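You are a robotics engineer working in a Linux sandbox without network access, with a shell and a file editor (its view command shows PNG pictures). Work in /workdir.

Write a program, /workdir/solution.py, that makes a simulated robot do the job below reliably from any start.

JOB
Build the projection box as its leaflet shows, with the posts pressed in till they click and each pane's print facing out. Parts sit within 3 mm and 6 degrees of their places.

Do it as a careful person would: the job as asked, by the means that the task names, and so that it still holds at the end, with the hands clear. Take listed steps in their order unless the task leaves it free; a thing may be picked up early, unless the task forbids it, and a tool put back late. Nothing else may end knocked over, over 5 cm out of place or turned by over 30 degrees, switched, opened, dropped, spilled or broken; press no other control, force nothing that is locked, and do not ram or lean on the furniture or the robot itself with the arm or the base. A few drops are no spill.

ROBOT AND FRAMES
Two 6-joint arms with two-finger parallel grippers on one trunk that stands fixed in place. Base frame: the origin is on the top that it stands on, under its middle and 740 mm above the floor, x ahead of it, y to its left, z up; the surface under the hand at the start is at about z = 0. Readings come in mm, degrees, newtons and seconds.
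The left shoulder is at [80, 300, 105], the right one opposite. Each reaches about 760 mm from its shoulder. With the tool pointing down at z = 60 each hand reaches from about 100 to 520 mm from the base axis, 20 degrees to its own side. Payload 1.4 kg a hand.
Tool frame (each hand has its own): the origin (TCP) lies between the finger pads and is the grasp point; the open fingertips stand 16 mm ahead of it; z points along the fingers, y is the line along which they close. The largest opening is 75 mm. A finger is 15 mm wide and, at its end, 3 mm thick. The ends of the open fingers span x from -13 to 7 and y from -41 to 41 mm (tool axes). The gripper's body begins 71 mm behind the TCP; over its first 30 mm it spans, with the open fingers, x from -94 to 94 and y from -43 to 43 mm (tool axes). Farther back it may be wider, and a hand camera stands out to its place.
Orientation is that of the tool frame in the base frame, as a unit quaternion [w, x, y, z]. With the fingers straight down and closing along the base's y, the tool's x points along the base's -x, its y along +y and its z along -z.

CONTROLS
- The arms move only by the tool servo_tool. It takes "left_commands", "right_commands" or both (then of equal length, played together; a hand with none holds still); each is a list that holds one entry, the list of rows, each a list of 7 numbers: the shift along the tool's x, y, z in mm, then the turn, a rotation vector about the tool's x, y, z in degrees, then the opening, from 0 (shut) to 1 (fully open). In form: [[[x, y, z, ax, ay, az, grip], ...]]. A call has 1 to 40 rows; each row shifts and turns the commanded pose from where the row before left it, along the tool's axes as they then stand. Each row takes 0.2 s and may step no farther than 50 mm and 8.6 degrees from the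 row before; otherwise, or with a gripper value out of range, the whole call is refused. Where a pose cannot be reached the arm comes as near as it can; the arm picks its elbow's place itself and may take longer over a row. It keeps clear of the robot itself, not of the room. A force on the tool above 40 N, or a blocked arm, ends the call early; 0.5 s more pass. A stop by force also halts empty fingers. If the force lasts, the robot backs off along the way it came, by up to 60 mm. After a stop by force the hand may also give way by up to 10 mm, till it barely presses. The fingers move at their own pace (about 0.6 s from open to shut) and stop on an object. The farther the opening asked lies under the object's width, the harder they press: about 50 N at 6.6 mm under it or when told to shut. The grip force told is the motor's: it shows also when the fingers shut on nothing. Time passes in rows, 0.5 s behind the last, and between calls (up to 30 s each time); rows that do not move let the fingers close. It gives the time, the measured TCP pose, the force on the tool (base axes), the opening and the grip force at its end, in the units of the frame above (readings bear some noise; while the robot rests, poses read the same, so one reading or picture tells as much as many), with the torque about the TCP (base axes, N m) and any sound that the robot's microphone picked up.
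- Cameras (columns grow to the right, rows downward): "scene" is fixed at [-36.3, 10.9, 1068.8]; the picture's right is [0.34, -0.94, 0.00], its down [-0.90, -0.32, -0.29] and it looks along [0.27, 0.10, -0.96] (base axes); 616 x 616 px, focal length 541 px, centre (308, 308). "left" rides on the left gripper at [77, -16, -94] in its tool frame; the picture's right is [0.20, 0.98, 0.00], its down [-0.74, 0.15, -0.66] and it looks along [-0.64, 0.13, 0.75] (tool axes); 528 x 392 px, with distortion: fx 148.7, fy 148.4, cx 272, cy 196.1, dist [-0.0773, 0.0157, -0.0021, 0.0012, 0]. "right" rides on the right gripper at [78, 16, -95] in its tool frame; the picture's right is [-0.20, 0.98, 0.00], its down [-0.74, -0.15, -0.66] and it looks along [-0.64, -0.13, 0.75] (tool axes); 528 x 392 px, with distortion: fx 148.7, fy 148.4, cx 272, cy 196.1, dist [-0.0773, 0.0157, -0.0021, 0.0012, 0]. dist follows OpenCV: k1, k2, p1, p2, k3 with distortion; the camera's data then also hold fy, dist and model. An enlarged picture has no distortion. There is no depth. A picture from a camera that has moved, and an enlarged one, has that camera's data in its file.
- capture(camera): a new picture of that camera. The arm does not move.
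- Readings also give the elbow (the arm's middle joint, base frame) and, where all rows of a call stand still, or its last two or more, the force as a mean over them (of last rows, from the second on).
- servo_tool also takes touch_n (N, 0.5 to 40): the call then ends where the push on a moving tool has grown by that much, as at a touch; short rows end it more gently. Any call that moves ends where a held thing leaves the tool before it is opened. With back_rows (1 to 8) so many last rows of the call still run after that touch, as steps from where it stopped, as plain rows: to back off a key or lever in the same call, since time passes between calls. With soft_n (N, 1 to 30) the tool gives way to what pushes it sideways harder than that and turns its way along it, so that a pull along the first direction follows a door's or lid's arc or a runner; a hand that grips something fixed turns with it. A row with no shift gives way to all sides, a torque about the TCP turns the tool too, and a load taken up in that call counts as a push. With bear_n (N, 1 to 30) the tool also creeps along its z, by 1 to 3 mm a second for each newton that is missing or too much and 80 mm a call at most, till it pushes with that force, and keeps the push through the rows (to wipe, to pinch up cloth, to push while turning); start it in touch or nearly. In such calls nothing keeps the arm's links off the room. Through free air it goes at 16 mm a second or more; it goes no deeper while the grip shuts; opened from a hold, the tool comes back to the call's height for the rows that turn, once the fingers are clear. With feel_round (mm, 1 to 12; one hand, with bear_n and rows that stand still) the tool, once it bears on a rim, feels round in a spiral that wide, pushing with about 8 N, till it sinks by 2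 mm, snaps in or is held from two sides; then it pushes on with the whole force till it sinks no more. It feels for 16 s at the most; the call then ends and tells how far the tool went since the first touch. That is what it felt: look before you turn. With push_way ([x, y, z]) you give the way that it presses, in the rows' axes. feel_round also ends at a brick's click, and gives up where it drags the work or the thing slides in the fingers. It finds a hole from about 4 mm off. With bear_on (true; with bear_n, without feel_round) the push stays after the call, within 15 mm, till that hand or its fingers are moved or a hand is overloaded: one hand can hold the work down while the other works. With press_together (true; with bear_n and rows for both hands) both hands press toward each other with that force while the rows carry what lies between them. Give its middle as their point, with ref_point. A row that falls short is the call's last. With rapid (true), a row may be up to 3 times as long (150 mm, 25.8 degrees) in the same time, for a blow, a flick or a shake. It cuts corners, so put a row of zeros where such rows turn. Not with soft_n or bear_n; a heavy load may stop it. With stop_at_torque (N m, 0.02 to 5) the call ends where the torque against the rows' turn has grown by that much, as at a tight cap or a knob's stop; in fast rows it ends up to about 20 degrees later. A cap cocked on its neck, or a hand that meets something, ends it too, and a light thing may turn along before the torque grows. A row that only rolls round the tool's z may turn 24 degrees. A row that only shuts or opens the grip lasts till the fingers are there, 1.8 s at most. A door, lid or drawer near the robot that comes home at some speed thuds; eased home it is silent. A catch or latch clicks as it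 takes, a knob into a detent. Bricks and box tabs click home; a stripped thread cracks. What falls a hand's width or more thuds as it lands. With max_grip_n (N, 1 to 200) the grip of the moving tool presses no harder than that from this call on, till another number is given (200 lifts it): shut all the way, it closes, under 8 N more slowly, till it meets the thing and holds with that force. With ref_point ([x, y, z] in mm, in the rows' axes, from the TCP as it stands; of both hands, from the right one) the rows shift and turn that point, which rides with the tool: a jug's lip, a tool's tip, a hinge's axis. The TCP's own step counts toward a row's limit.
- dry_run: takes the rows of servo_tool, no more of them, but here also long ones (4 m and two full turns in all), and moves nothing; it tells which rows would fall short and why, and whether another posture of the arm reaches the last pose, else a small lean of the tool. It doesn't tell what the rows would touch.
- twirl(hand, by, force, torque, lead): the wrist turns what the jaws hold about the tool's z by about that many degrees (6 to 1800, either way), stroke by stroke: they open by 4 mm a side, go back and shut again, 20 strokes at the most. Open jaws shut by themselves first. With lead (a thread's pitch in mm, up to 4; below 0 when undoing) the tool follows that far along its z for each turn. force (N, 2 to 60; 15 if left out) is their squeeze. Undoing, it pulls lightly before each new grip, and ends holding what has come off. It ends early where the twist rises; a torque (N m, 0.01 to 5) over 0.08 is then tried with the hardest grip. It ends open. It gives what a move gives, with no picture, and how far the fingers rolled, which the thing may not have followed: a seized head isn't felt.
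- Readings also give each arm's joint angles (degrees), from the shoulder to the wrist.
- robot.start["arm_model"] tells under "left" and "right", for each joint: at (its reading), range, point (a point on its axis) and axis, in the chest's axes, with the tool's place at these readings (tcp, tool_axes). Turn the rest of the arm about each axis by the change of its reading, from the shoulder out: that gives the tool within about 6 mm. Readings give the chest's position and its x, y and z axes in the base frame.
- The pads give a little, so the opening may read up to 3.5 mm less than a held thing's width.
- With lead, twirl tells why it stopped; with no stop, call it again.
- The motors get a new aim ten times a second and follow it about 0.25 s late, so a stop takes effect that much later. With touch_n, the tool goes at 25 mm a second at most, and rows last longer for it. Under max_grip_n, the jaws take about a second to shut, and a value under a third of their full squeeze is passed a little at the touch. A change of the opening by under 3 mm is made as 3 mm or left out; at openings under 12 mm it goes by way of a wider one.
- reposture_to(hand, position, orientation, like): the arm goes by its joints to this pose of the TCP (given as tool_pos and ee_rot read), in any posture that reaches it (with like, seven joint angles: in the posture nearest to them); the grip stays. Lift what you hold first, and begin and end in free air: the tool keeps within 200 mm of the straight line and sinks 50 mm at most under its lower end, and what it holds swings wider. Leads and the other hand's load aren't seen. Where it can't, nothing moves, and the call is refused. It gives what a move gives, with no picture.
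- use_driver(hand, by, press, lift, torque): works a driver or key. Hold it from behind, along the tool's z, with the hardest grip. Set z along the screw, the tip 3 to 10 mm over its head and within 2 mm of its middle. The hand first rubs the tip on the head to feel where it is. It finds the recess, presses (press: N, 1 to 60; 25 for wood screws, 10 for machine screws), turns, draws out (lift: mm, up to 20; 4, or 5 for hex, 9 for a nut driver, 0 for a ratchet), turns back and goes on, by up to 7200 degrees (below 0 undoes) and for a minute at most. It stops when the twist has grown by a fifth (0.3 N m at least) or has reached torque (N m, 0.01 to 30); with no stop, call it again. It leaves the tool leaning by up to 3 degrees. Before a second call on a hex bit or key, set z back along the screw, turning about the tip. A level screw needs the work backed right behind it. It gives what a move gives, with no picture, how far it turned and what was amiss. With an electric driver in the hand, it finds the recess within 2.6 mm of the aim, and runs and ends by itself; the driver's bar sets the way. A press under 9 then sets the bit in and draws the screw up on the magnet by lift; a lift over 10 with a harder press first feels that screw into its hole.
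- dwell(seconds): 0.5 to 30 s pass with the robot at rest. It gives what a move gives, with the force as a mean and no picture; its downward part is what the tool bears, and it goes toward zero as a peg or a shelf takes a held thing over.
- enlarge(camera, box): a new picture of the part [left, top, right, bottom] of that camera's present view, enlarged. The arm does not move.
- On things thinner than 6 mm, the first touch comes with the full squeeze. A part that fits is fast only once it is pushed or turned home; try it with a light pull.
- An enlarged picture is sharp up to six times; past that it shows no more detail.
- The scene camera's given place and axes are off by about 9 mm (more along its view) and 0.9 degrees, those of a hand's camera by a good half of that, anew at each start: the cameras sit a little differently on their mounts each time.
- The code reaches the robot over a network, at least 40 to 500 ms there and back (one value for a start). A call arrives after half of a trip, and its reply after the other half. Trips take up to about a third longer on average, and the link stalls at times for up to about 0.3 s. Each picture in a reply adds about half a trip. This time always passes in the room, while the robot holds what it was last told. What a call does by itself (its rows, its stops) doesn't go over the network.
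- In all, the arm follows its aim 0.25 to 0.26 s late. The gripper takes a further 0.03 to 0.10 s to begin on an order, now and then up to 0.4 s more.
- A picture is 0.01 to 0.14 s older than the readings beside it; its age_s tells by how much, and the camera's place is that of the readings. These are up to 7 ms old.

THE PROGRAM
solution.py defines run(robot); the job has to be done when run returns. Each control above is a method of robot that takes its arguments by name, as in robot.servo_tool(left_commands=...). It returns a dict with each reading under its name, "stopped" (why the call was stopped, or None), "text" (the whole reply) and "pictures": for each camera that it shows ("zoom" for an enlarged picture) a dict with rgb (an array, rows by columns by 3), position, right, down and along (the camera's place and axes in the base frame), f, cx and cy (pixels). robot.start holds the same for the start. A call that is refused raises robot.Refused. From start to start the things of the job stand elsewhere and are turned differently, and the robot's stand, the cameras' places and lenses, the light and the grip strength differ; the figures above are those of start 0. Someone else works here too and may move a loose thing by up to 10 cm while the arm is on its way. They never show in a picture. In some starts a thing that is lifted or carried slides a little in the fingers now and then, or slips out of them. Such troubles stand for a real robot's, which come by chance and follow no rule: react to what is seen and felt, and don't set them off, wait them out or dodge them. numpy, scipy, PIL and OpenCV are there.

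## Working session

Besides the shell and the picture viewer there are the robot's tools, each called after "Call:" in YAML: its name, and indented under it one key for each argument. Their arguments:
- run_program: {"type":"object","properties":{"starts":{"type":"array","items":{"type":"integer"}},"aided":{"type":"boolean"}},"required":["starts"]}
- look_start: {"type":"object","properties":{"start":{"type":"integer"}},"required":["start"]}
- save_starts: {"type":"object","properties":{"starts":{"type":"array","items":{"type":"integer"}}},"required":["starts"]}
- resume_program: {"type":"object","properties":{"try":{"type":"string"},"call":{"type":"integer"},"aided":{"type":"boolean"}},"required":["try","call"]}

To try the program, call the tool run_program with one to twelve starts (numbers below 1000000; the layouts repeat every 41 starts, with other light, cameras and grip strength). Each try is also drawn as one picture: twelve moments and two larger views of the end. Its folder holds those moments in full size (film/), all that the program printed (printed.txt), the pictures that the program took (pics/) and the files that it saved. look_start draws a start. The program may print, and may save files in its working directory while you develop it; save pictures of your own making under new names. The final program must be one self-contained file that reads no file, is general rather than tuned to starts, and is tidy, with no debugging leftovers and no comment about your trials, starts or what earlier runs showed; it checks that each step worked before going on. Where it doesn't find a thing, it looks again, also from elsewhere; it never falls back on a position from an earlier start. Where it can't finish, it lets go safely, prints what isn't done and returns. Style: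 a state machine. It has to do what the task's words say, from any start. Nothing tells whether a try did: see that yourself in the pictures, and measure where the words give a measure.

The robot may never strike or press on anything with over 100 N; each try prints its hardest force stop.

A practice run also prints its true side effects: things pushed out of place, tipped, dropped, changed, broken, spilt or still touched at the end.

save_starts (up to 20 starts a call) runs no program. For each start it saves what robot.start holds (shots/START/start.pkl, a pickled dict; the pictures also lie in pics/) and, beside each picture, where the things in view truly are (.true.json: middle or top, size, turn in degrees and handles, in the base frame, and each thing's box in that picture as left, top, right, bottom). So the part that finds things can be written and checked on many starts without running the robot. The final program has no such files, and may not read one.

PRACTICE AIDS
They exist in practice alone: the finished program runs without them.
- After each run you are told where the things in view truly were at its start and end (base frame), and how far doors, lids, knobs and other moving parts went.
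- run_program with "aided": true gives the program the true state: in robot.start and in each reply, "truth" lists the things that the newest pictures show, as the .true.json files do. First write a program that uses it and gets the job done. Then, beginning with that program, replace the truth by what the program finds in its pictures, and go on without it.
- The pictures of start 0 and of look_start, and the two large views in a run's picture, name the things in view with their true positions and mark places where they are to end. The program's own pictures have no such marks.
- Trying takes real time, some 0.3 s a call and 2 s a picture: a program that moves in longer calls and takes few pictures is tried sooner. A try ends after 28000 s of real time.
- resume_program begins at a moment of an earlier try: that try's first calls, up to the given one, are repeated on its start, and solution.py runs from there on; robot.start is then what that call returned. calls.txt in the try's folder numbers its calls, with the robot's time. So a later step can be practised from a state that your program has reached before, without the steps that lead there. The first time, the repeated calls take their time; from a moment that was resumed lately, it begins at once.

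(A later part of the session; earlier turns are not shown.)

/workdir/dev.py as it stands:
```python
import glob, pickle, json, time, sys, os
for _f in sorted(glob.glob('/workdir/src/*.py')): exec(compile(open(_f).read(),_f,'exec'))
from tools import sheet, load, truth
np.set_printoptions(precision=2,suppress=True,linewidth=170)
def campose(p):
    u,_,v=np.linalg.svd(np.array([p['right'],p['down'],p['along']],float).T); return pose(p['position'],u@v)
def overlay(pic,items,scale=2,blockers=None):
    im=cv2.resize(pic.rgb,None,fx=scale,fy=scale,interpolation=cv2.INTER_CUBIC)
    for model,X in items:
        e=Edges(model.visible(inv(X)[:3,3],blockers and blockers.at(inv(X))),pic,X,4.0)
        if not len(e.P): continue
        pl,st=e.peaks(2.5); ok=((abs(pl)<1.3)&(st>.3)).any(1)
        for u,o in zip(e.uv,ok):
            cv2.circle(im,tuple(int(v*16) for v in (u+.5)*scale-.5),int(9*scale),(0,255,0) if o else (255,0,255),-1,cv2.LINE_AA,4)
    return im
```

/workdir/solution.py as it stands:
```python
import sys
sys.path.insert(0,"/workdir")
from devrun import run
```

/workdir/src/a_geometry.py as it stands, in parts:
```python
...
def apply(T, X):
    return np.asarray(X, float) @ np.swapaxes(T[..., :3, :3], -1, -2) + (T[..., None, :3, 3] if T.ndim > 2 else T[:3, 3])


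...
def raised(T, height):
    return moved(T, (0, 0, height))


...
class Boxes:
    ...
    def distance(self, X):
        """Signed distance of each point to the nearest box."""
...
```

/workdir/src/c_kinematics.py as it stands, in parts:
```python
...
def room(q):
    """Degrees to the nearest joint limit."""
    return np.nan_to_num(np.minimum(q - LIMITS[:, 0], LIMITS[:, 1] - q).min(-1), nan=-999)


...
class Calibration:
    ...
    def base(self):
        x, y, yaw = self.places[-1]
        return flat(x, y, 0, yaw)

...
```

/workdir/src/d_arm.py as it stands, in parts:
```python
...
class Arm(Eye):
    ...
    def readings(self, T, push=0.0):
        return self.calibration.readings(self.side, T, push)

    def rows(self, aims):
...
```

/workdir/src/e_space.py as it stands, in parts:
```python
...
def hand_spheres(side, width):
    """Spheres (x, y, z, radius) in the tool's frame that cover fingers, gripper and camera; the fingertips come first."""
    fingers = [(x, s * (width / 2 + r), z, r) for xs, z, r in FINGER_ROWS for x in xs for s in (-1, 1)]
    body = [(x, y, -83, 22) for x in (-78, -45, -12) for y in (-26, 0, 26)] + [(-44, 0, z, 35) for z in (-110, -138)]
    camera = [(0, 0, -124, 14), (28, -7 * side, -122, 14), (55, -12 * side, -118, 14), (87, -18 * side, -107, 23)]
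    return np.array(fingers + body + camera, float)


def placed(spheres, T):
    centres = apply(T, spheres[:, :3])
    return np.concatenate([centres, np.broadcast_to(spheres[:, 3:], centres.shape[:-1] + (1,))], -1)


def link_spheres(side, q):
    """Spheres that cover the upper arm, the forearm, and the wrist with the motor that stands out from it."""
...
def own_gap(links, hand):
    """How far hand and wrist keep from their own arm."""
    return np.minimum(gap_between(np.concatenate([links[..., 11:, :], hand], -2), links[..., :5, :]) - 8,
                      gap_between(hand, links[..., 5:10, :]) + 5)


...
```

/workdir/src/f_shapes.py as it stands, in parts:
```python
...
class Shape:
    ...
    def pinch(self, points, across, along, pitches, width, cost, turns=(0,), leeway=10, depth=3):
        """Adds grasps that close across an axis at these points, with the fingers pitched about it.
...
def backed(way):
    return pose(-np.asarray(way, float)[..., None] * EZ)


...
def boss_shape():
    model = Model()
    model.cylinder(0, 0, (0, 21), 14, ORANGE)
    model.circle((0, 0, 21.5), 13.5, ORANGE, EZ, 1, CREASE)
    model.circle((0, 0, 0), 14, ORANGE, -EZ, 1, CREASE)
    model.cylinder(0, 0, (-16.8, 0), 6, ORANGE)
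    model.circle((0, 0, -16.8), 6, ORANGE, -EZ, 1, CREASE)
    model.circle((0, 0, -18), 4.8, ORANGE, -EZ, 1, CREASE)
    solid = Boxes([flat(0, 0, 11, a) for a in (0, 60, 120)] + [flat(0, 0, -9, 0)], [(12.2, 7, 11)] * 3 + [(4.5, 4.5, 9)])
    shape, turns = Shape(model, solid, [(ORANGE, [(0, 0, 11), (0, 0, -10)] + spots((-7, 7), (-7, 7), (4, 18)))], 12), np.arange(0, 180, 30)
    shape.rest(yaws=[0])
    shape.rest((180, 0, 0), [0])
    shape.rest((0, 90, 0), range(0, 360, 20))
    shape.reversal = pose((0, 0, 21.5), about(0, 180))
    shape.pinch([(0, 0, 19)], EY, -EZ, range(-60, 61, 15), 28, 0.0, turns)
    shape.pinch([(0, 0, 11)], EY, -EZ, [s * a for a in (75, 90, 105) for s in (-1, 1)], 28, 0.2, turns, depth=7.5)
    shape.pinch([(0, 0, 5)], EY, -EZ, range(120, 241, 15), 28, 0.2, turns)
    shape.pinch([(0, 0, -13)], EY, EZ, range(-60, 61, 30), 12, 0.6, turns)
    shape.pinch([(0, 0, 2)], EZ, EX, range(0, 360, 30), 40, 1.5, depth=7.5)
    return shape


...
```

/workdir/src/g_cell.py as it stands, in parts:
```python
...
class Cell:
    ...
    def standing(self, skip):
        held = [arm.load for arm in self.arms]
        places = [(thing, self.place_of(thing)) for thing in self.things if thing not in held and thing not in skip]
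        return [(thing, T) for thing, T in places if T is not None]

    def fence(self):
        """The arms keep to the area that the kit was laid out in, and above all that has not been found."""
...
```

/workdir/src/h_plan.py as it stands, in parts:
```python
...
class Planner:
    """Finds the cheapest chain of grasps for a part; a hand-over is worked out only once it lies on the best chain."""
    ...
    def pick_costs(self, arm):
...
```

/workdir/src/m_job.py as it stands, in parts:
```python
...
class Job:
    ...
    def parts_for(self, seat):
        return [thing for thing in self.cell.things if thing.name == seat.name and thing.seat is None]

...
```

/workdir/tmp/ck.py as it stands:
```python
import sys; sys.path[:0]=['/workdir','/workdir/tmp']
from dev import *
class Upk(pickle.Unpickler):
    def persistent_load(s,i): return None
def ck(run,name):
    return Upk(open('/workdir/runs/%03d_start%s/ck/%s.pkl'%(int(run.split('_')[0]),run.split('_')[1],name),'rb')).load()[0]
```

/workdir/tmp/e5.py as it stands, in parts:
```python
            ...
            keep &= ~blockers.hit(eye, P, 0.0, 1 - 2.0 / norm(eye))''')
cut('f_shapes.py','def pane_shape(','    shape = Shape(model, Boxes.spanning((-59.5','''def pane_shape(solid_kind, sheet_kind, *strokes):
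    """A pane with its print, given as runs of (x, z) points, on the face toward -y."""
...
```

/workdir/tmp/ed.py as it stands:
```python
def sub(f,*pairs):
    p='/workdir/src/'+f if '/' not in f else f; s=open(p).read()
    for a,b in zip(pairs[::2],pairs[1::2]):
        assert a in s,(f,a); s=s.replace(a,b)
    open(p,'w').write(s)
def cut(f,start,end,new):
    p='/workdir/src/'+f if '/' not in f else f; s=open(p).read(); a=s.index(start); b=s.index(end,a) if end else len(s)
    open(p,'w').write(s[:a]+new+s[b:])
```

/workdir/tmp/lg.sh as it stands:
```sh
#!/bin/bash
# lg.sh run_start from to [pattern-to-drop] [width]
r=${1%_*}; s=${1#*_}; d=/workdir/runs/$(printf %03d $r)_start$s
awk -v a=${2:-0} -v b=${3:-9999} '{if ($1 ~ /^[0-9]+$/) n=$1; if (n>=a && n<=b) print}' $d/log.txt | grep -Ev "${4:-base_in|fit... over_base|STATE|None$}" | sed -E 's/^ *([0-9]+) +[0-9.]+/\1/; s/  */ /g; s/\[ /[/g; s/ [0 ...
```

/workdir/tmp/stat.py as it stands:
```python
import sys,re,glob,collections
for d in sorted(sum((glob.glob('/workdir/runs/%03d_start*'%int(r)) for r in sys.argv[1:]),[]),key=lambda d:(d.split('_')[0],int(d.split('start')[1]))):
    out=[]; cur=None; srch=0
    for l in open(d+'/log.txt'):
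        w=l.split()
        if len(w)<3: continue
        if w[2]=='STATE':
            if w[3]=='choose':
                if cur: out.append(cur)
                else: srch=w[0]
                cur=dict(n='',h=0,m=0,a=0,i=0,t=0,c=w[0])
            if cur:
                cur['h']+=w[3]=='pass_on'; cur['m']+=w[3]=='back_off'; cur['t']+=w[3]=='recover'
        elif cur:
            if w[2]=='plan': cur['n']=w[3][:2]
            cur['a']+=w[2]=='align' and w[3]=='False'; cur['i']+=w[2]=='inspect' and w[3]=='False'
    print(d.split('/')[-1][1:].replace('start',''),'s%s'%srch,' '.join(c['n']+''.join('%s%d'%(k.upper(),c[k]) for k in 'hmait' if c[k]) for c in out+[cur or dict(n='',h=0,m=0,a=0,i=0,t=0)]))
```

```bash
cd /workdir; python tmp/stat.py 43; D="base_in|fit... over_base|nudge|landing|over_base|STATE|sight true|fit... spot"; tmp/lg.sh 43_30 92 125 "$D" 170; echo; tmp/lg.sh 43_31 190 222 "$D" 170; echo; tmp/lg.sh 43_40 88 104 "$D" 200;  tmp/lg.sh 43_40 398 425 "$D" 170
```

```text
43_4 s121 bl boT1 boT1 boT1 boT1 bo
43_9 s96 bl bo poH5M1 po po po blH4A1 grH3 toH2 
43_12 s81 bl boH2 po po poH2A1 poH2A1 grA2 blH2 to 
43_14 s71 bl boH1 po po po poH2 grH2A1 blH2M1 to 
43_30 s90 blT1 bl bo po po po po bl grH2A1 toH2 
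43_31 s96 bl bo poH1T1 poH3 poM2 po po blH1A1 grH2A2 toM2 
43_33 s130 bl bo poH3 po po po blH1 grH2 to 
43_35 s93 bl bo po po po po gr blH2 to 
43_40 s94 blT1 blH2 boA1 po po po poT1 po grH2 blH1 to 
93 fit065 sight r block share 0.98 n 321 moved [2.3 -0.5 2.2 -0.4 -0.3 -0.1] d 246
93 plan block ([('r', 21, 15)], 1.0)
96 fit066 sight r block share 0.98 n 294 moved [0.9 1.3 -1.1 0.4 -0. -0. ] d 220
100 fingers right 0.0 47.3 [0. -0. 1.]
102 fit067 in_hand r block share 0.92 n 323 moved [0.3 0.2 -0.3 -0.1 0.3 0.4] d 169
102 plan block ([('r', 21, 15)], 0.3)
103 text ['stopped in row 10 (right hand): the held thing left the tool; the commanded pose is now the measured one']
104 PRINT Setback in the state 'present': stopped in row 10 (right hand): the held thing left the tool; the commanded pose is now the measured one
104 TROUBLE drive:130 < follow:156 < swing:172 < go:143 < travel:152 < arrive:40 < new:48 < present:161 < step:30 Trouble
106 SHIFT orange step block [44. -18. 0.] -17 tilt 0
106 spot scene block None
111 spot left block None
113 spot right block 1.00 (-6 -1 -2, -1 0)
113 plan block ([('r', 57, 15)], 0.6)
116 fit074 sight r block share 0.96 n 337 moved [-0.2 -0.4 0.2 -0.1 -0. -0. ] d 243
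116 plan block ([('r', 57, 15)], 0.6)
119 fit075 sight r block share 0.96 n 329 moved [-0.5 0.3 -0.1 -0.1 -0. -0. ] d 208
123 fingers right 0.0 31.3 [1. -1. 1.]
125 fit076 in_hand r block share 0.93 n 374 moved [-0.5 -0.2 -0.2 -0.1 -0. 0.1] d 158
125 plan block ([('r', 57, 15)], 0.4)

191 spot right post 0.76 (-6 -10 -7, -9 2)
191 plan post ([('r', 71, 39), ('l', 154, 120), ('r', 198, 75), ('l', 70, 39)], 12.3)
194 fit106 sight r post share 0.81 n 171 moved [1.2 3.1 6.5 -2.2 1.8 1.6] d 211
201 fingers right 0.0 19.2 [-1. -0. 0.]
203 fit107 in_hand r post share 0.89 n 274 moved [0.8 2.6 3.5 0.2 -0.7 0.4] d 153
203 plan post ([('r', 71, 39), ('l', 199, 75), ('r', 155, 120), ('l', 70, 39)], 12.4)
204 text ['stopped in row 31 (right hand): the held thing left the tool; the commanded pose is now the measured one']
205 PRINT Setback in the state 'pass_on': stopped in row 31 (right hand): the held thing left the tool; the commanded pose is now the measured one
205 TROUBLE drive:130 < follow:156 < swing:172 < go:143 < travel:152 < hand_over:115 < pass_on:153 < step:30 Trouble
207 spot scene post None
212 spot left post None
217 spot right post None
221 spot right post 0.80 (-3 -2 0, 31 3)BAD
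221 plan post ([('r', 71, 39), ('l', 154, 120), ('r', 198, 75), ('l', 70, 39)], 12.4)
221 plan post None
221 plan post None
221 plan post ([('r', 190, 90), ('l', 66, 29)], 4.7)

94 spot right post 0.74 (-17 29 13, 6 6)
94 plan block ([('r', 57, 15)], 0.7)
97 fit066 sight r block share 0.99 n 296 moved [25.1 -9.8 1.7 -0.8 -0.3 -1.4] d 259
97 plan block ([('l', 60, 0), ('r', 40, 135), ('l', 66, 45)], 8.1)
99 PRINT Setback in the state 'pick': no free way for the left arm
99 TROUBLE travel:157 < approach:60 < pick:137 < step:30 Trouble
100 plan block ([('l', 19, 29), ('r', 114, 119), ('l', 66, 45)], 9.0)
103 fit067 sight l block share 0.99 n 336 moved [-2.5 3.5 1.3 0.5 0.6 0.2] d 248
103 plan block ([('l', 19, 29), ('r', 114, 119), ('l', 66, 45)], 8.9)
398 press True gaps [1.8 -0.2 0.4] rot [-0.2 -0.3 -0.4] F [0. -1. 3.] w 19.2
399 fingers right 34.0 34.2 [-0. -1. 0.]
400 plan post ([('r', 66, 29)], 0.5)
405 fit163 sight r post share 0.29 n 289 moved [19.2 -3.3 -17. 3.5 -3.1 -5.6] d 268
407 spot right post None
407 PRINT Setback in the state 'locate': the post is not where it was
407 TROUBLE locate:54 < locate:129 < step:30 Lost
413 spot scene post None
418 spot left post None
419 spot right post None
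423 spot right post 0.89 (-21 -4 1, -1 0)
423 plan post ([('r', 63, 20)], 0.4)
```

```bash
cd /workdir; D="base_in|fit... over_base|nudge|landing|over_base|fit... spot"; tmp/lg.sh 43_4 160 172 "$D" 170; ls runs/043_start4/ck | sort -n | tail -5 | tr '\n' ' '; cat > tmp/t5.py <<'E'
from ck import *
job=ck(sys.argv[1],sys.argv[2]); cell=job.cell; th=job.parts_for(job.seat)[0]; shape=th.shape; T=th.T
print(apply(T,shape.middle).round(),T[:3,2].round(2),cell.calibration.places[-1], 'in base', apply(inv(cell.calibration.base())@T,shape.middle).round())
P=Planner(cell,th,2.0)
for arm in cell.arms:
    c=P.pick_costs(arm); print(arm.name,np.flatnonzero(np.isfinite(c)),c[np.isfinite(c)].round(1))
    tools=[raised(T,h)@shape.grasps for h in (0,th.lift)]+[T@shape.grasps@backed((shape.ways+STAND_OFF)*f) for f in (.5,1)]
    q=arm.readings(np.stack(tools,1)); r=room(q).min(1); rows=[]
    for k in np.flatnonzero(r>0):
        raw=hand_spheres(arm.side,shape.widths[k]+P.spare); out=[]; worst=99
        hand=placed(raw,np.stack(tools,1)[k]); L=link_spheres(arm.side,q[k])
        for name,b in [(t.name,t.shape.solid.at(U)) for t,U in cell.standing([th])]+[('stand',cell.stand),('fence',cell.fence())]:
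            d=(b.distance(hand[...,:3])-hand[...,3]).min(0)
            if d.min()<3: out.append('%s %d %s'%(name,d.min(),raw[d.argmin()].round().astype(int))); worst=min(worst,d.min())
        low=(hand[...,2]-hand[...,3]).min(0); own=own_gap(L,hand).min()
        worst=min(worst,own,low[:TIPS].min(),low[TIPS:].min()-CLUTTER)
        rows.append((worst,k,'w%d pitch %d room %d own %d tips %d body %d'%(shape.widths[k],np.arccos(-tools[0][k,2,2])/DEG,r[k],own,low[:TIPS].min(),low[TIPS:].min()),out))
    for row in sorted(rows,reverse=True)[:6]: print('  ',round(row[0]),*row[1:])
E
cd tmp; python t5.py 43_4 $(ls ../runs/043_start4/ck | sort -n | grep survey | tail -1 | sed s/.pkl//)
```

```text
160 SHIFT orange step block [23. -286. 10.] 176 tilt 0
163 inspect True gaps [3.3 -2.1 38.5] rot [-0.3 -0.8 0.1] F [-1. 1. -2.] w 46.4
163 STATE choose (real 870 s)
163 plan boss None
163 plan boss None
163 plan boss None
163 STATE survey (real 877 s)
168 fit109 sight l boss share 0.93 n 148 moved [1.3 2. -0.1 -0.2 -1.1 -0.1] d 230
168 fit110 sight l boss share 0.54 n 168 moved [-0. -0.1 0.1 0.1 -0.6 -0.1] d 223
168 sight true error (-1 0 0, 0 0)
168 plan boss None
168 plan boss None
168 plan boss None
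168 PRINT Setback in the state 'survey': no way to bring the boss to its place
168 TROUBLE make_plan:63 < survey:121 < step:30 Trouble
168 STATE recover (real 901 s)
169 STATE search (real 905 s)
169 STATE choose (real 905 s)
169 plan boss None
169 plan boss None
169 plan boss None
169 STATE survey (real 917 s)
172 fit111 sight l boss share 0.92 n 172 moved [0.2 0. -1.2 -0.2 -0. -1.2] d 228
172 fit112 sight l boss share 0.59 n 163 moved [-0.1 -0.1 0. 0. -0. -3. ] d 225
172 sight true error (-2 0 0, 0 0)
172 plan boss None
172 plan boss None
172 plan boss None
172 PRINT Setback in the state 'survey': no way to bring the boss to its place
172 TROUBLE make_plan:63 < survey:121 < step:30 Trouble
172 STATE recover (real 929 s)
177_survey.pkl 180_recover.pkl 181_choose.pkl 181_search.pkl 181_survey.pkl [225. 163.  14.] [ 1.   -0.04  0.01] [199.47  39.41 147.25] in base [  45. -117.   14.]
left [] []
   -5 156 w28 pitch 15 room 35 own 67 tips 4 body 38 ['base -4 [  2 -25   2   6]']
   -5 132 w28 pitch 0 room 28 own 81 tips 6 body 39 ['base -5 [  3 -23  12   4]']
   -6 108 w28 pitch 14 room 16 own 80 tips 4 body 28 ['base -5 [  3 -23  12   4]']
   -6 299 w12 pitch 41 room 8 own 5 tips 0 body 21 ['base -3 [  3 -15  12   4]']
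   -7 349 w40 pitch 0 room 0 own 49 tips 5 body 38 ['base -6 [ 3 29 12  4]']
   -8 370 w40 pitch 30 room 29 own 57 tips 3 body 34 ['base -8 [-10 -29  12   4]']
right [] []
   -5 156 w28 pitch 15 room 1 own 70 tips 4 body 38 ['base -4 [  2 -25   2   6]']
   -6 138 w28 pitch 0 room 0 own 70 tips 6 body 38 ['base -5 [-10  23  12   4]']
   -8 162 w28 pitch 15 room 10 own 80 tips 4 body 26 ['base -7 [-19  25   2   6]']
   -9 133 w28 pitch 30 room 52 own 108 tips -5 body 19 ['base -8 [ -1 -27 -12   8]']
   -10 157 w28 pitch 33 room 46 own 112 tips -6 body 18 ['base -9 [ -1 -27 -12   8]']
   -10 336 w12 pitch 30 room 11 own 79 tips 6 body 37 ['base -9 [  3 -15  12   4]']
```

View /workdir/runs/043_start4/film/11_473s.png

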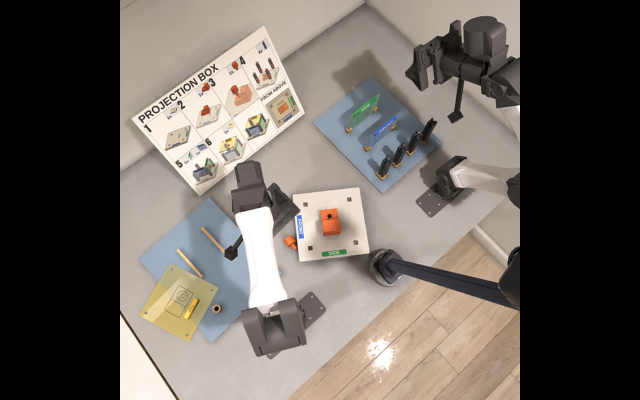

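```bash
cd /workdir/tmp; cat > t6.py <<'E'
from ck import *
job=ck('43_4','181_survey'); cell=job.cell; th=job.parts_for(job.seat)[0]; T=th.T
for z,depth,t0 in [(11,12,0),(11,12,20),(17,7.5,0),(17,11,0),(17,11,15),(17,12,20),(19,7.5,0),(19,10,0),(19,10,15),(20,11,0)]:
    sh=boss_shape(); n=len(sh.grasps)
    sh.pinch([(0,0,z)],EY,-EZ,(-90,90,-75,75),28,1.5,np.arange(0,180,30)+t0,depth=depth)
    th.shape=sh; th.grudges={s:np.zeros(len(sh.grasps)) for s in (1,-1)}; out=[]
    for d in (1,2):
        P=Planner(cell,th,d)
        for arm in cell.arms:
            c=P.pick_costs(arm); out+=[(d,arm.name[0],int(k-n),int(np.arccos(-(T@sh.grasps[k])[2,2])/DEG),round(float(c[k]),1)) for k in np.flatnonzero(np.isfinite(c))]
    print(z,depth,t0,len(sh.grasps)-n,out[:7])
E
python t6.py
```

```text
11 12 0 48 []
11 12 20 48 [(2, 'l', 47, 17, 3.2)]
17 7.5 0 48 []
17 11 0 48 [(2, 'l', 0, 0, 3.4), (2, 'l', 24, 14, 3.4)]
17 11 15 48 [(2, 'l', 23, 15, 2.9)]
17 12 20 48 [(2, 'l', 23, 10, 3.2), (2, 'l', 47, 17, 2.9)]
19 7.5 0 48 [(2, 'l', 24, 14, 3.1)]
19 10 0 48 [(2, 'l', 0, 0, 2.9), (2, 'l', 24, 14, 3.0)]
19 10 15 48 [(2, 'l', 23, 15, 2.8)]
20 11 0 48 [(2, 'l', 0, 0, 2.8), (2, 'l', 24, 14, 2.8)]
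```

```bash
cd /workdir; cat > tmp/e1.py <<'E'
from ed import *
sub('f_shapes.py','''    shape.pinch([(0, 0, 2)], EZ, EX''','''    shape.pinch([(0, 0, 18)], EY, -EZ, (-90, 90), 28, 1.5, np.arange(0, 180, 15), depth=10)
    shape.pinch([(0, 0, 2)], EZ, EX''')
E
(cd tmp; python e1.py); grep -E "sight|in_hand" runs/043_start14/log.txt | grep -E "pane" | grep fit | cut -c1-100 | head -24
```

```text
390  948.8   fit152 sight l green pane share 0.96 n 293 moved [ 1.6  2.8  0.8  1.3 -0.2 -0.2] d 284 
393  956.4   fit153 sight l green pane share 0.88 n 139 moved [ 0.1 -2.1  0.2 -0.1  0.5 -0.1] d 222 
403  972.2   fit154 in_hand l green pane share 0.90 n 187 moved [ 1.2 -0.4  0.1 -0.2  0.1 -0.2] d 16
406  983.5   fit155 in_hand l green pane share 0.91 n 190 moved [ 0.7  0.3 -2.  -0.2  1.   0. ] d 16
409  991.2   fit156 sight r green pane share 0.69 n 223 moved [-0.5  0.   2.1  0.  -1.   0.2] d 132 
418 1007.1   fit157 in_hand r green pane share 0.71 n 213 moved [-0.3 -0.7  0.4 -1.6  0.7 -0.5] d 79
421 1016.0   fit158 in_hand r green pane share 0.60 n 207 moved [-0.5 -0.2 -0.5  1.1 -1.   0.7] d 78
422 1016.0   fit159 in_hand r green pane share 0.62 n 197 moved [-0.5 -0.2 -0.5  1.2 -1.   0.7] d 78
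425 1028.8   fit160 sight l green pane share 0.88 n 185 moved [ 3.   0.4  0.4  0.2 -0.9 -0.1] d 227 
436 1046.3   fit161 in_hand l green pane share 0.88 n 204 moved [-1.4  0.1 -1.9  0.1 -0.1 -0.2] d 18
440 1060.4   fit162 in_hand l green pane share 0.80 n 203 moved [ 0.   0.   1.  -0.   0.1  0.1] d 17
501 1238.6   fit180 sight r blue pane share 0.94 n 335 moved [1.1 1.8 1.9 1.2 0.3 0. ] d 290 0.7s
504 1248.4   fit181 sight r blue pane share 0.98 n 127 moved [ 1.8  0.  -0.  -0.1 -0.4 -0.2] d 221 0
510 1260.3   fit182 in_hand r blue pane share 0.90 n 191 moved [-1.  -0.7  0.1 -0.6 -0.3 -0. ] d 144
514 1273.6   fit183 in_hand r blue pane share 0.91 n 193 moved [-0.1  0.5 -0.1  0.3 -0.1 -0.2] d 144
517 1281.3   fit184 sight l blue pane share 0.86 n 195 moved [ 0.5  0.4 -0.9  0.1  0.4 -0. ] d 138 1
524 1294.2   fit185 in_hand l blue pane share 0.77 n 205 moved [ 0.  -0.3 -0.7 -0.5  0.6 -0.1] d 92 
528 1308.8   fit186 in_hand l blue pane share 0.76 n 202 moved [-0.1 -0.3 -1.1 -0.1 -0.   0. ] d 91 
531 1316.2   fit187 sight r blue pane share 0.94 n 146 moved [ 1.6  1.4  3.1  0.8 -0.7 -0. ] d 222 0
542 1334.2   fit188 in_hand r blue pane share 0.92 n 195 moved [-0.7  0.3 -0.5  0.3  0.4 -0. ] d 154
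547 1350.8   fit189 in_hand r blue pane share 0.76 n 205 moved [-1.1 -0.1  0.3 -0.1 -0.2 -0.4] d 153
```

```bash
cd /workdir; ls; wc -l src/*.py; cat tmp/cfg.json; cat tmp/build.sh; ls runs | tail -20
```

```text
__pycache__
dev.py
devrun.py
dims.py
exp.py
old
pics
pm.py
runs
shots
solution.py
src
src_bak_035
src_bak_041
start0
tmp
tools.py
   185 src/a_geometry.py
   311 src/b_vision.py
   170 src/c_kinematics.py
   213 src/d_arm.py
   141 src/e_space.py
   239 src/f_shapes.py
   275 src/g_cell.py
   143 src/h_find.py
   153 src/h_plan.py
   156 src/i_hands.py
   207 src/j_mount.py
   247 src/m_job.py
  2440 total
{"dump":1,"setbacks":5}
#!/bin/bash
# final: self-contained; dev: stub
cd /workdir
if [ "$1" = dev ]; then printf 'import sys\nsys.path.insert(0,"/workdir")\nfrom devrun import run\n' > solution.py; else cat src/*.py > solution.py; python -m py_compile solution.py; fi
wc -l solution.py
041_start14
041_start17
041_start22
041_start24
041_start30
041_start31
041_start33
041_start4
041_start9
042_start82
042_start84
043_start12
043_start14
043_start30
043_start31
043_start33
043_start35
043_start4
043_start40
043_start9
```

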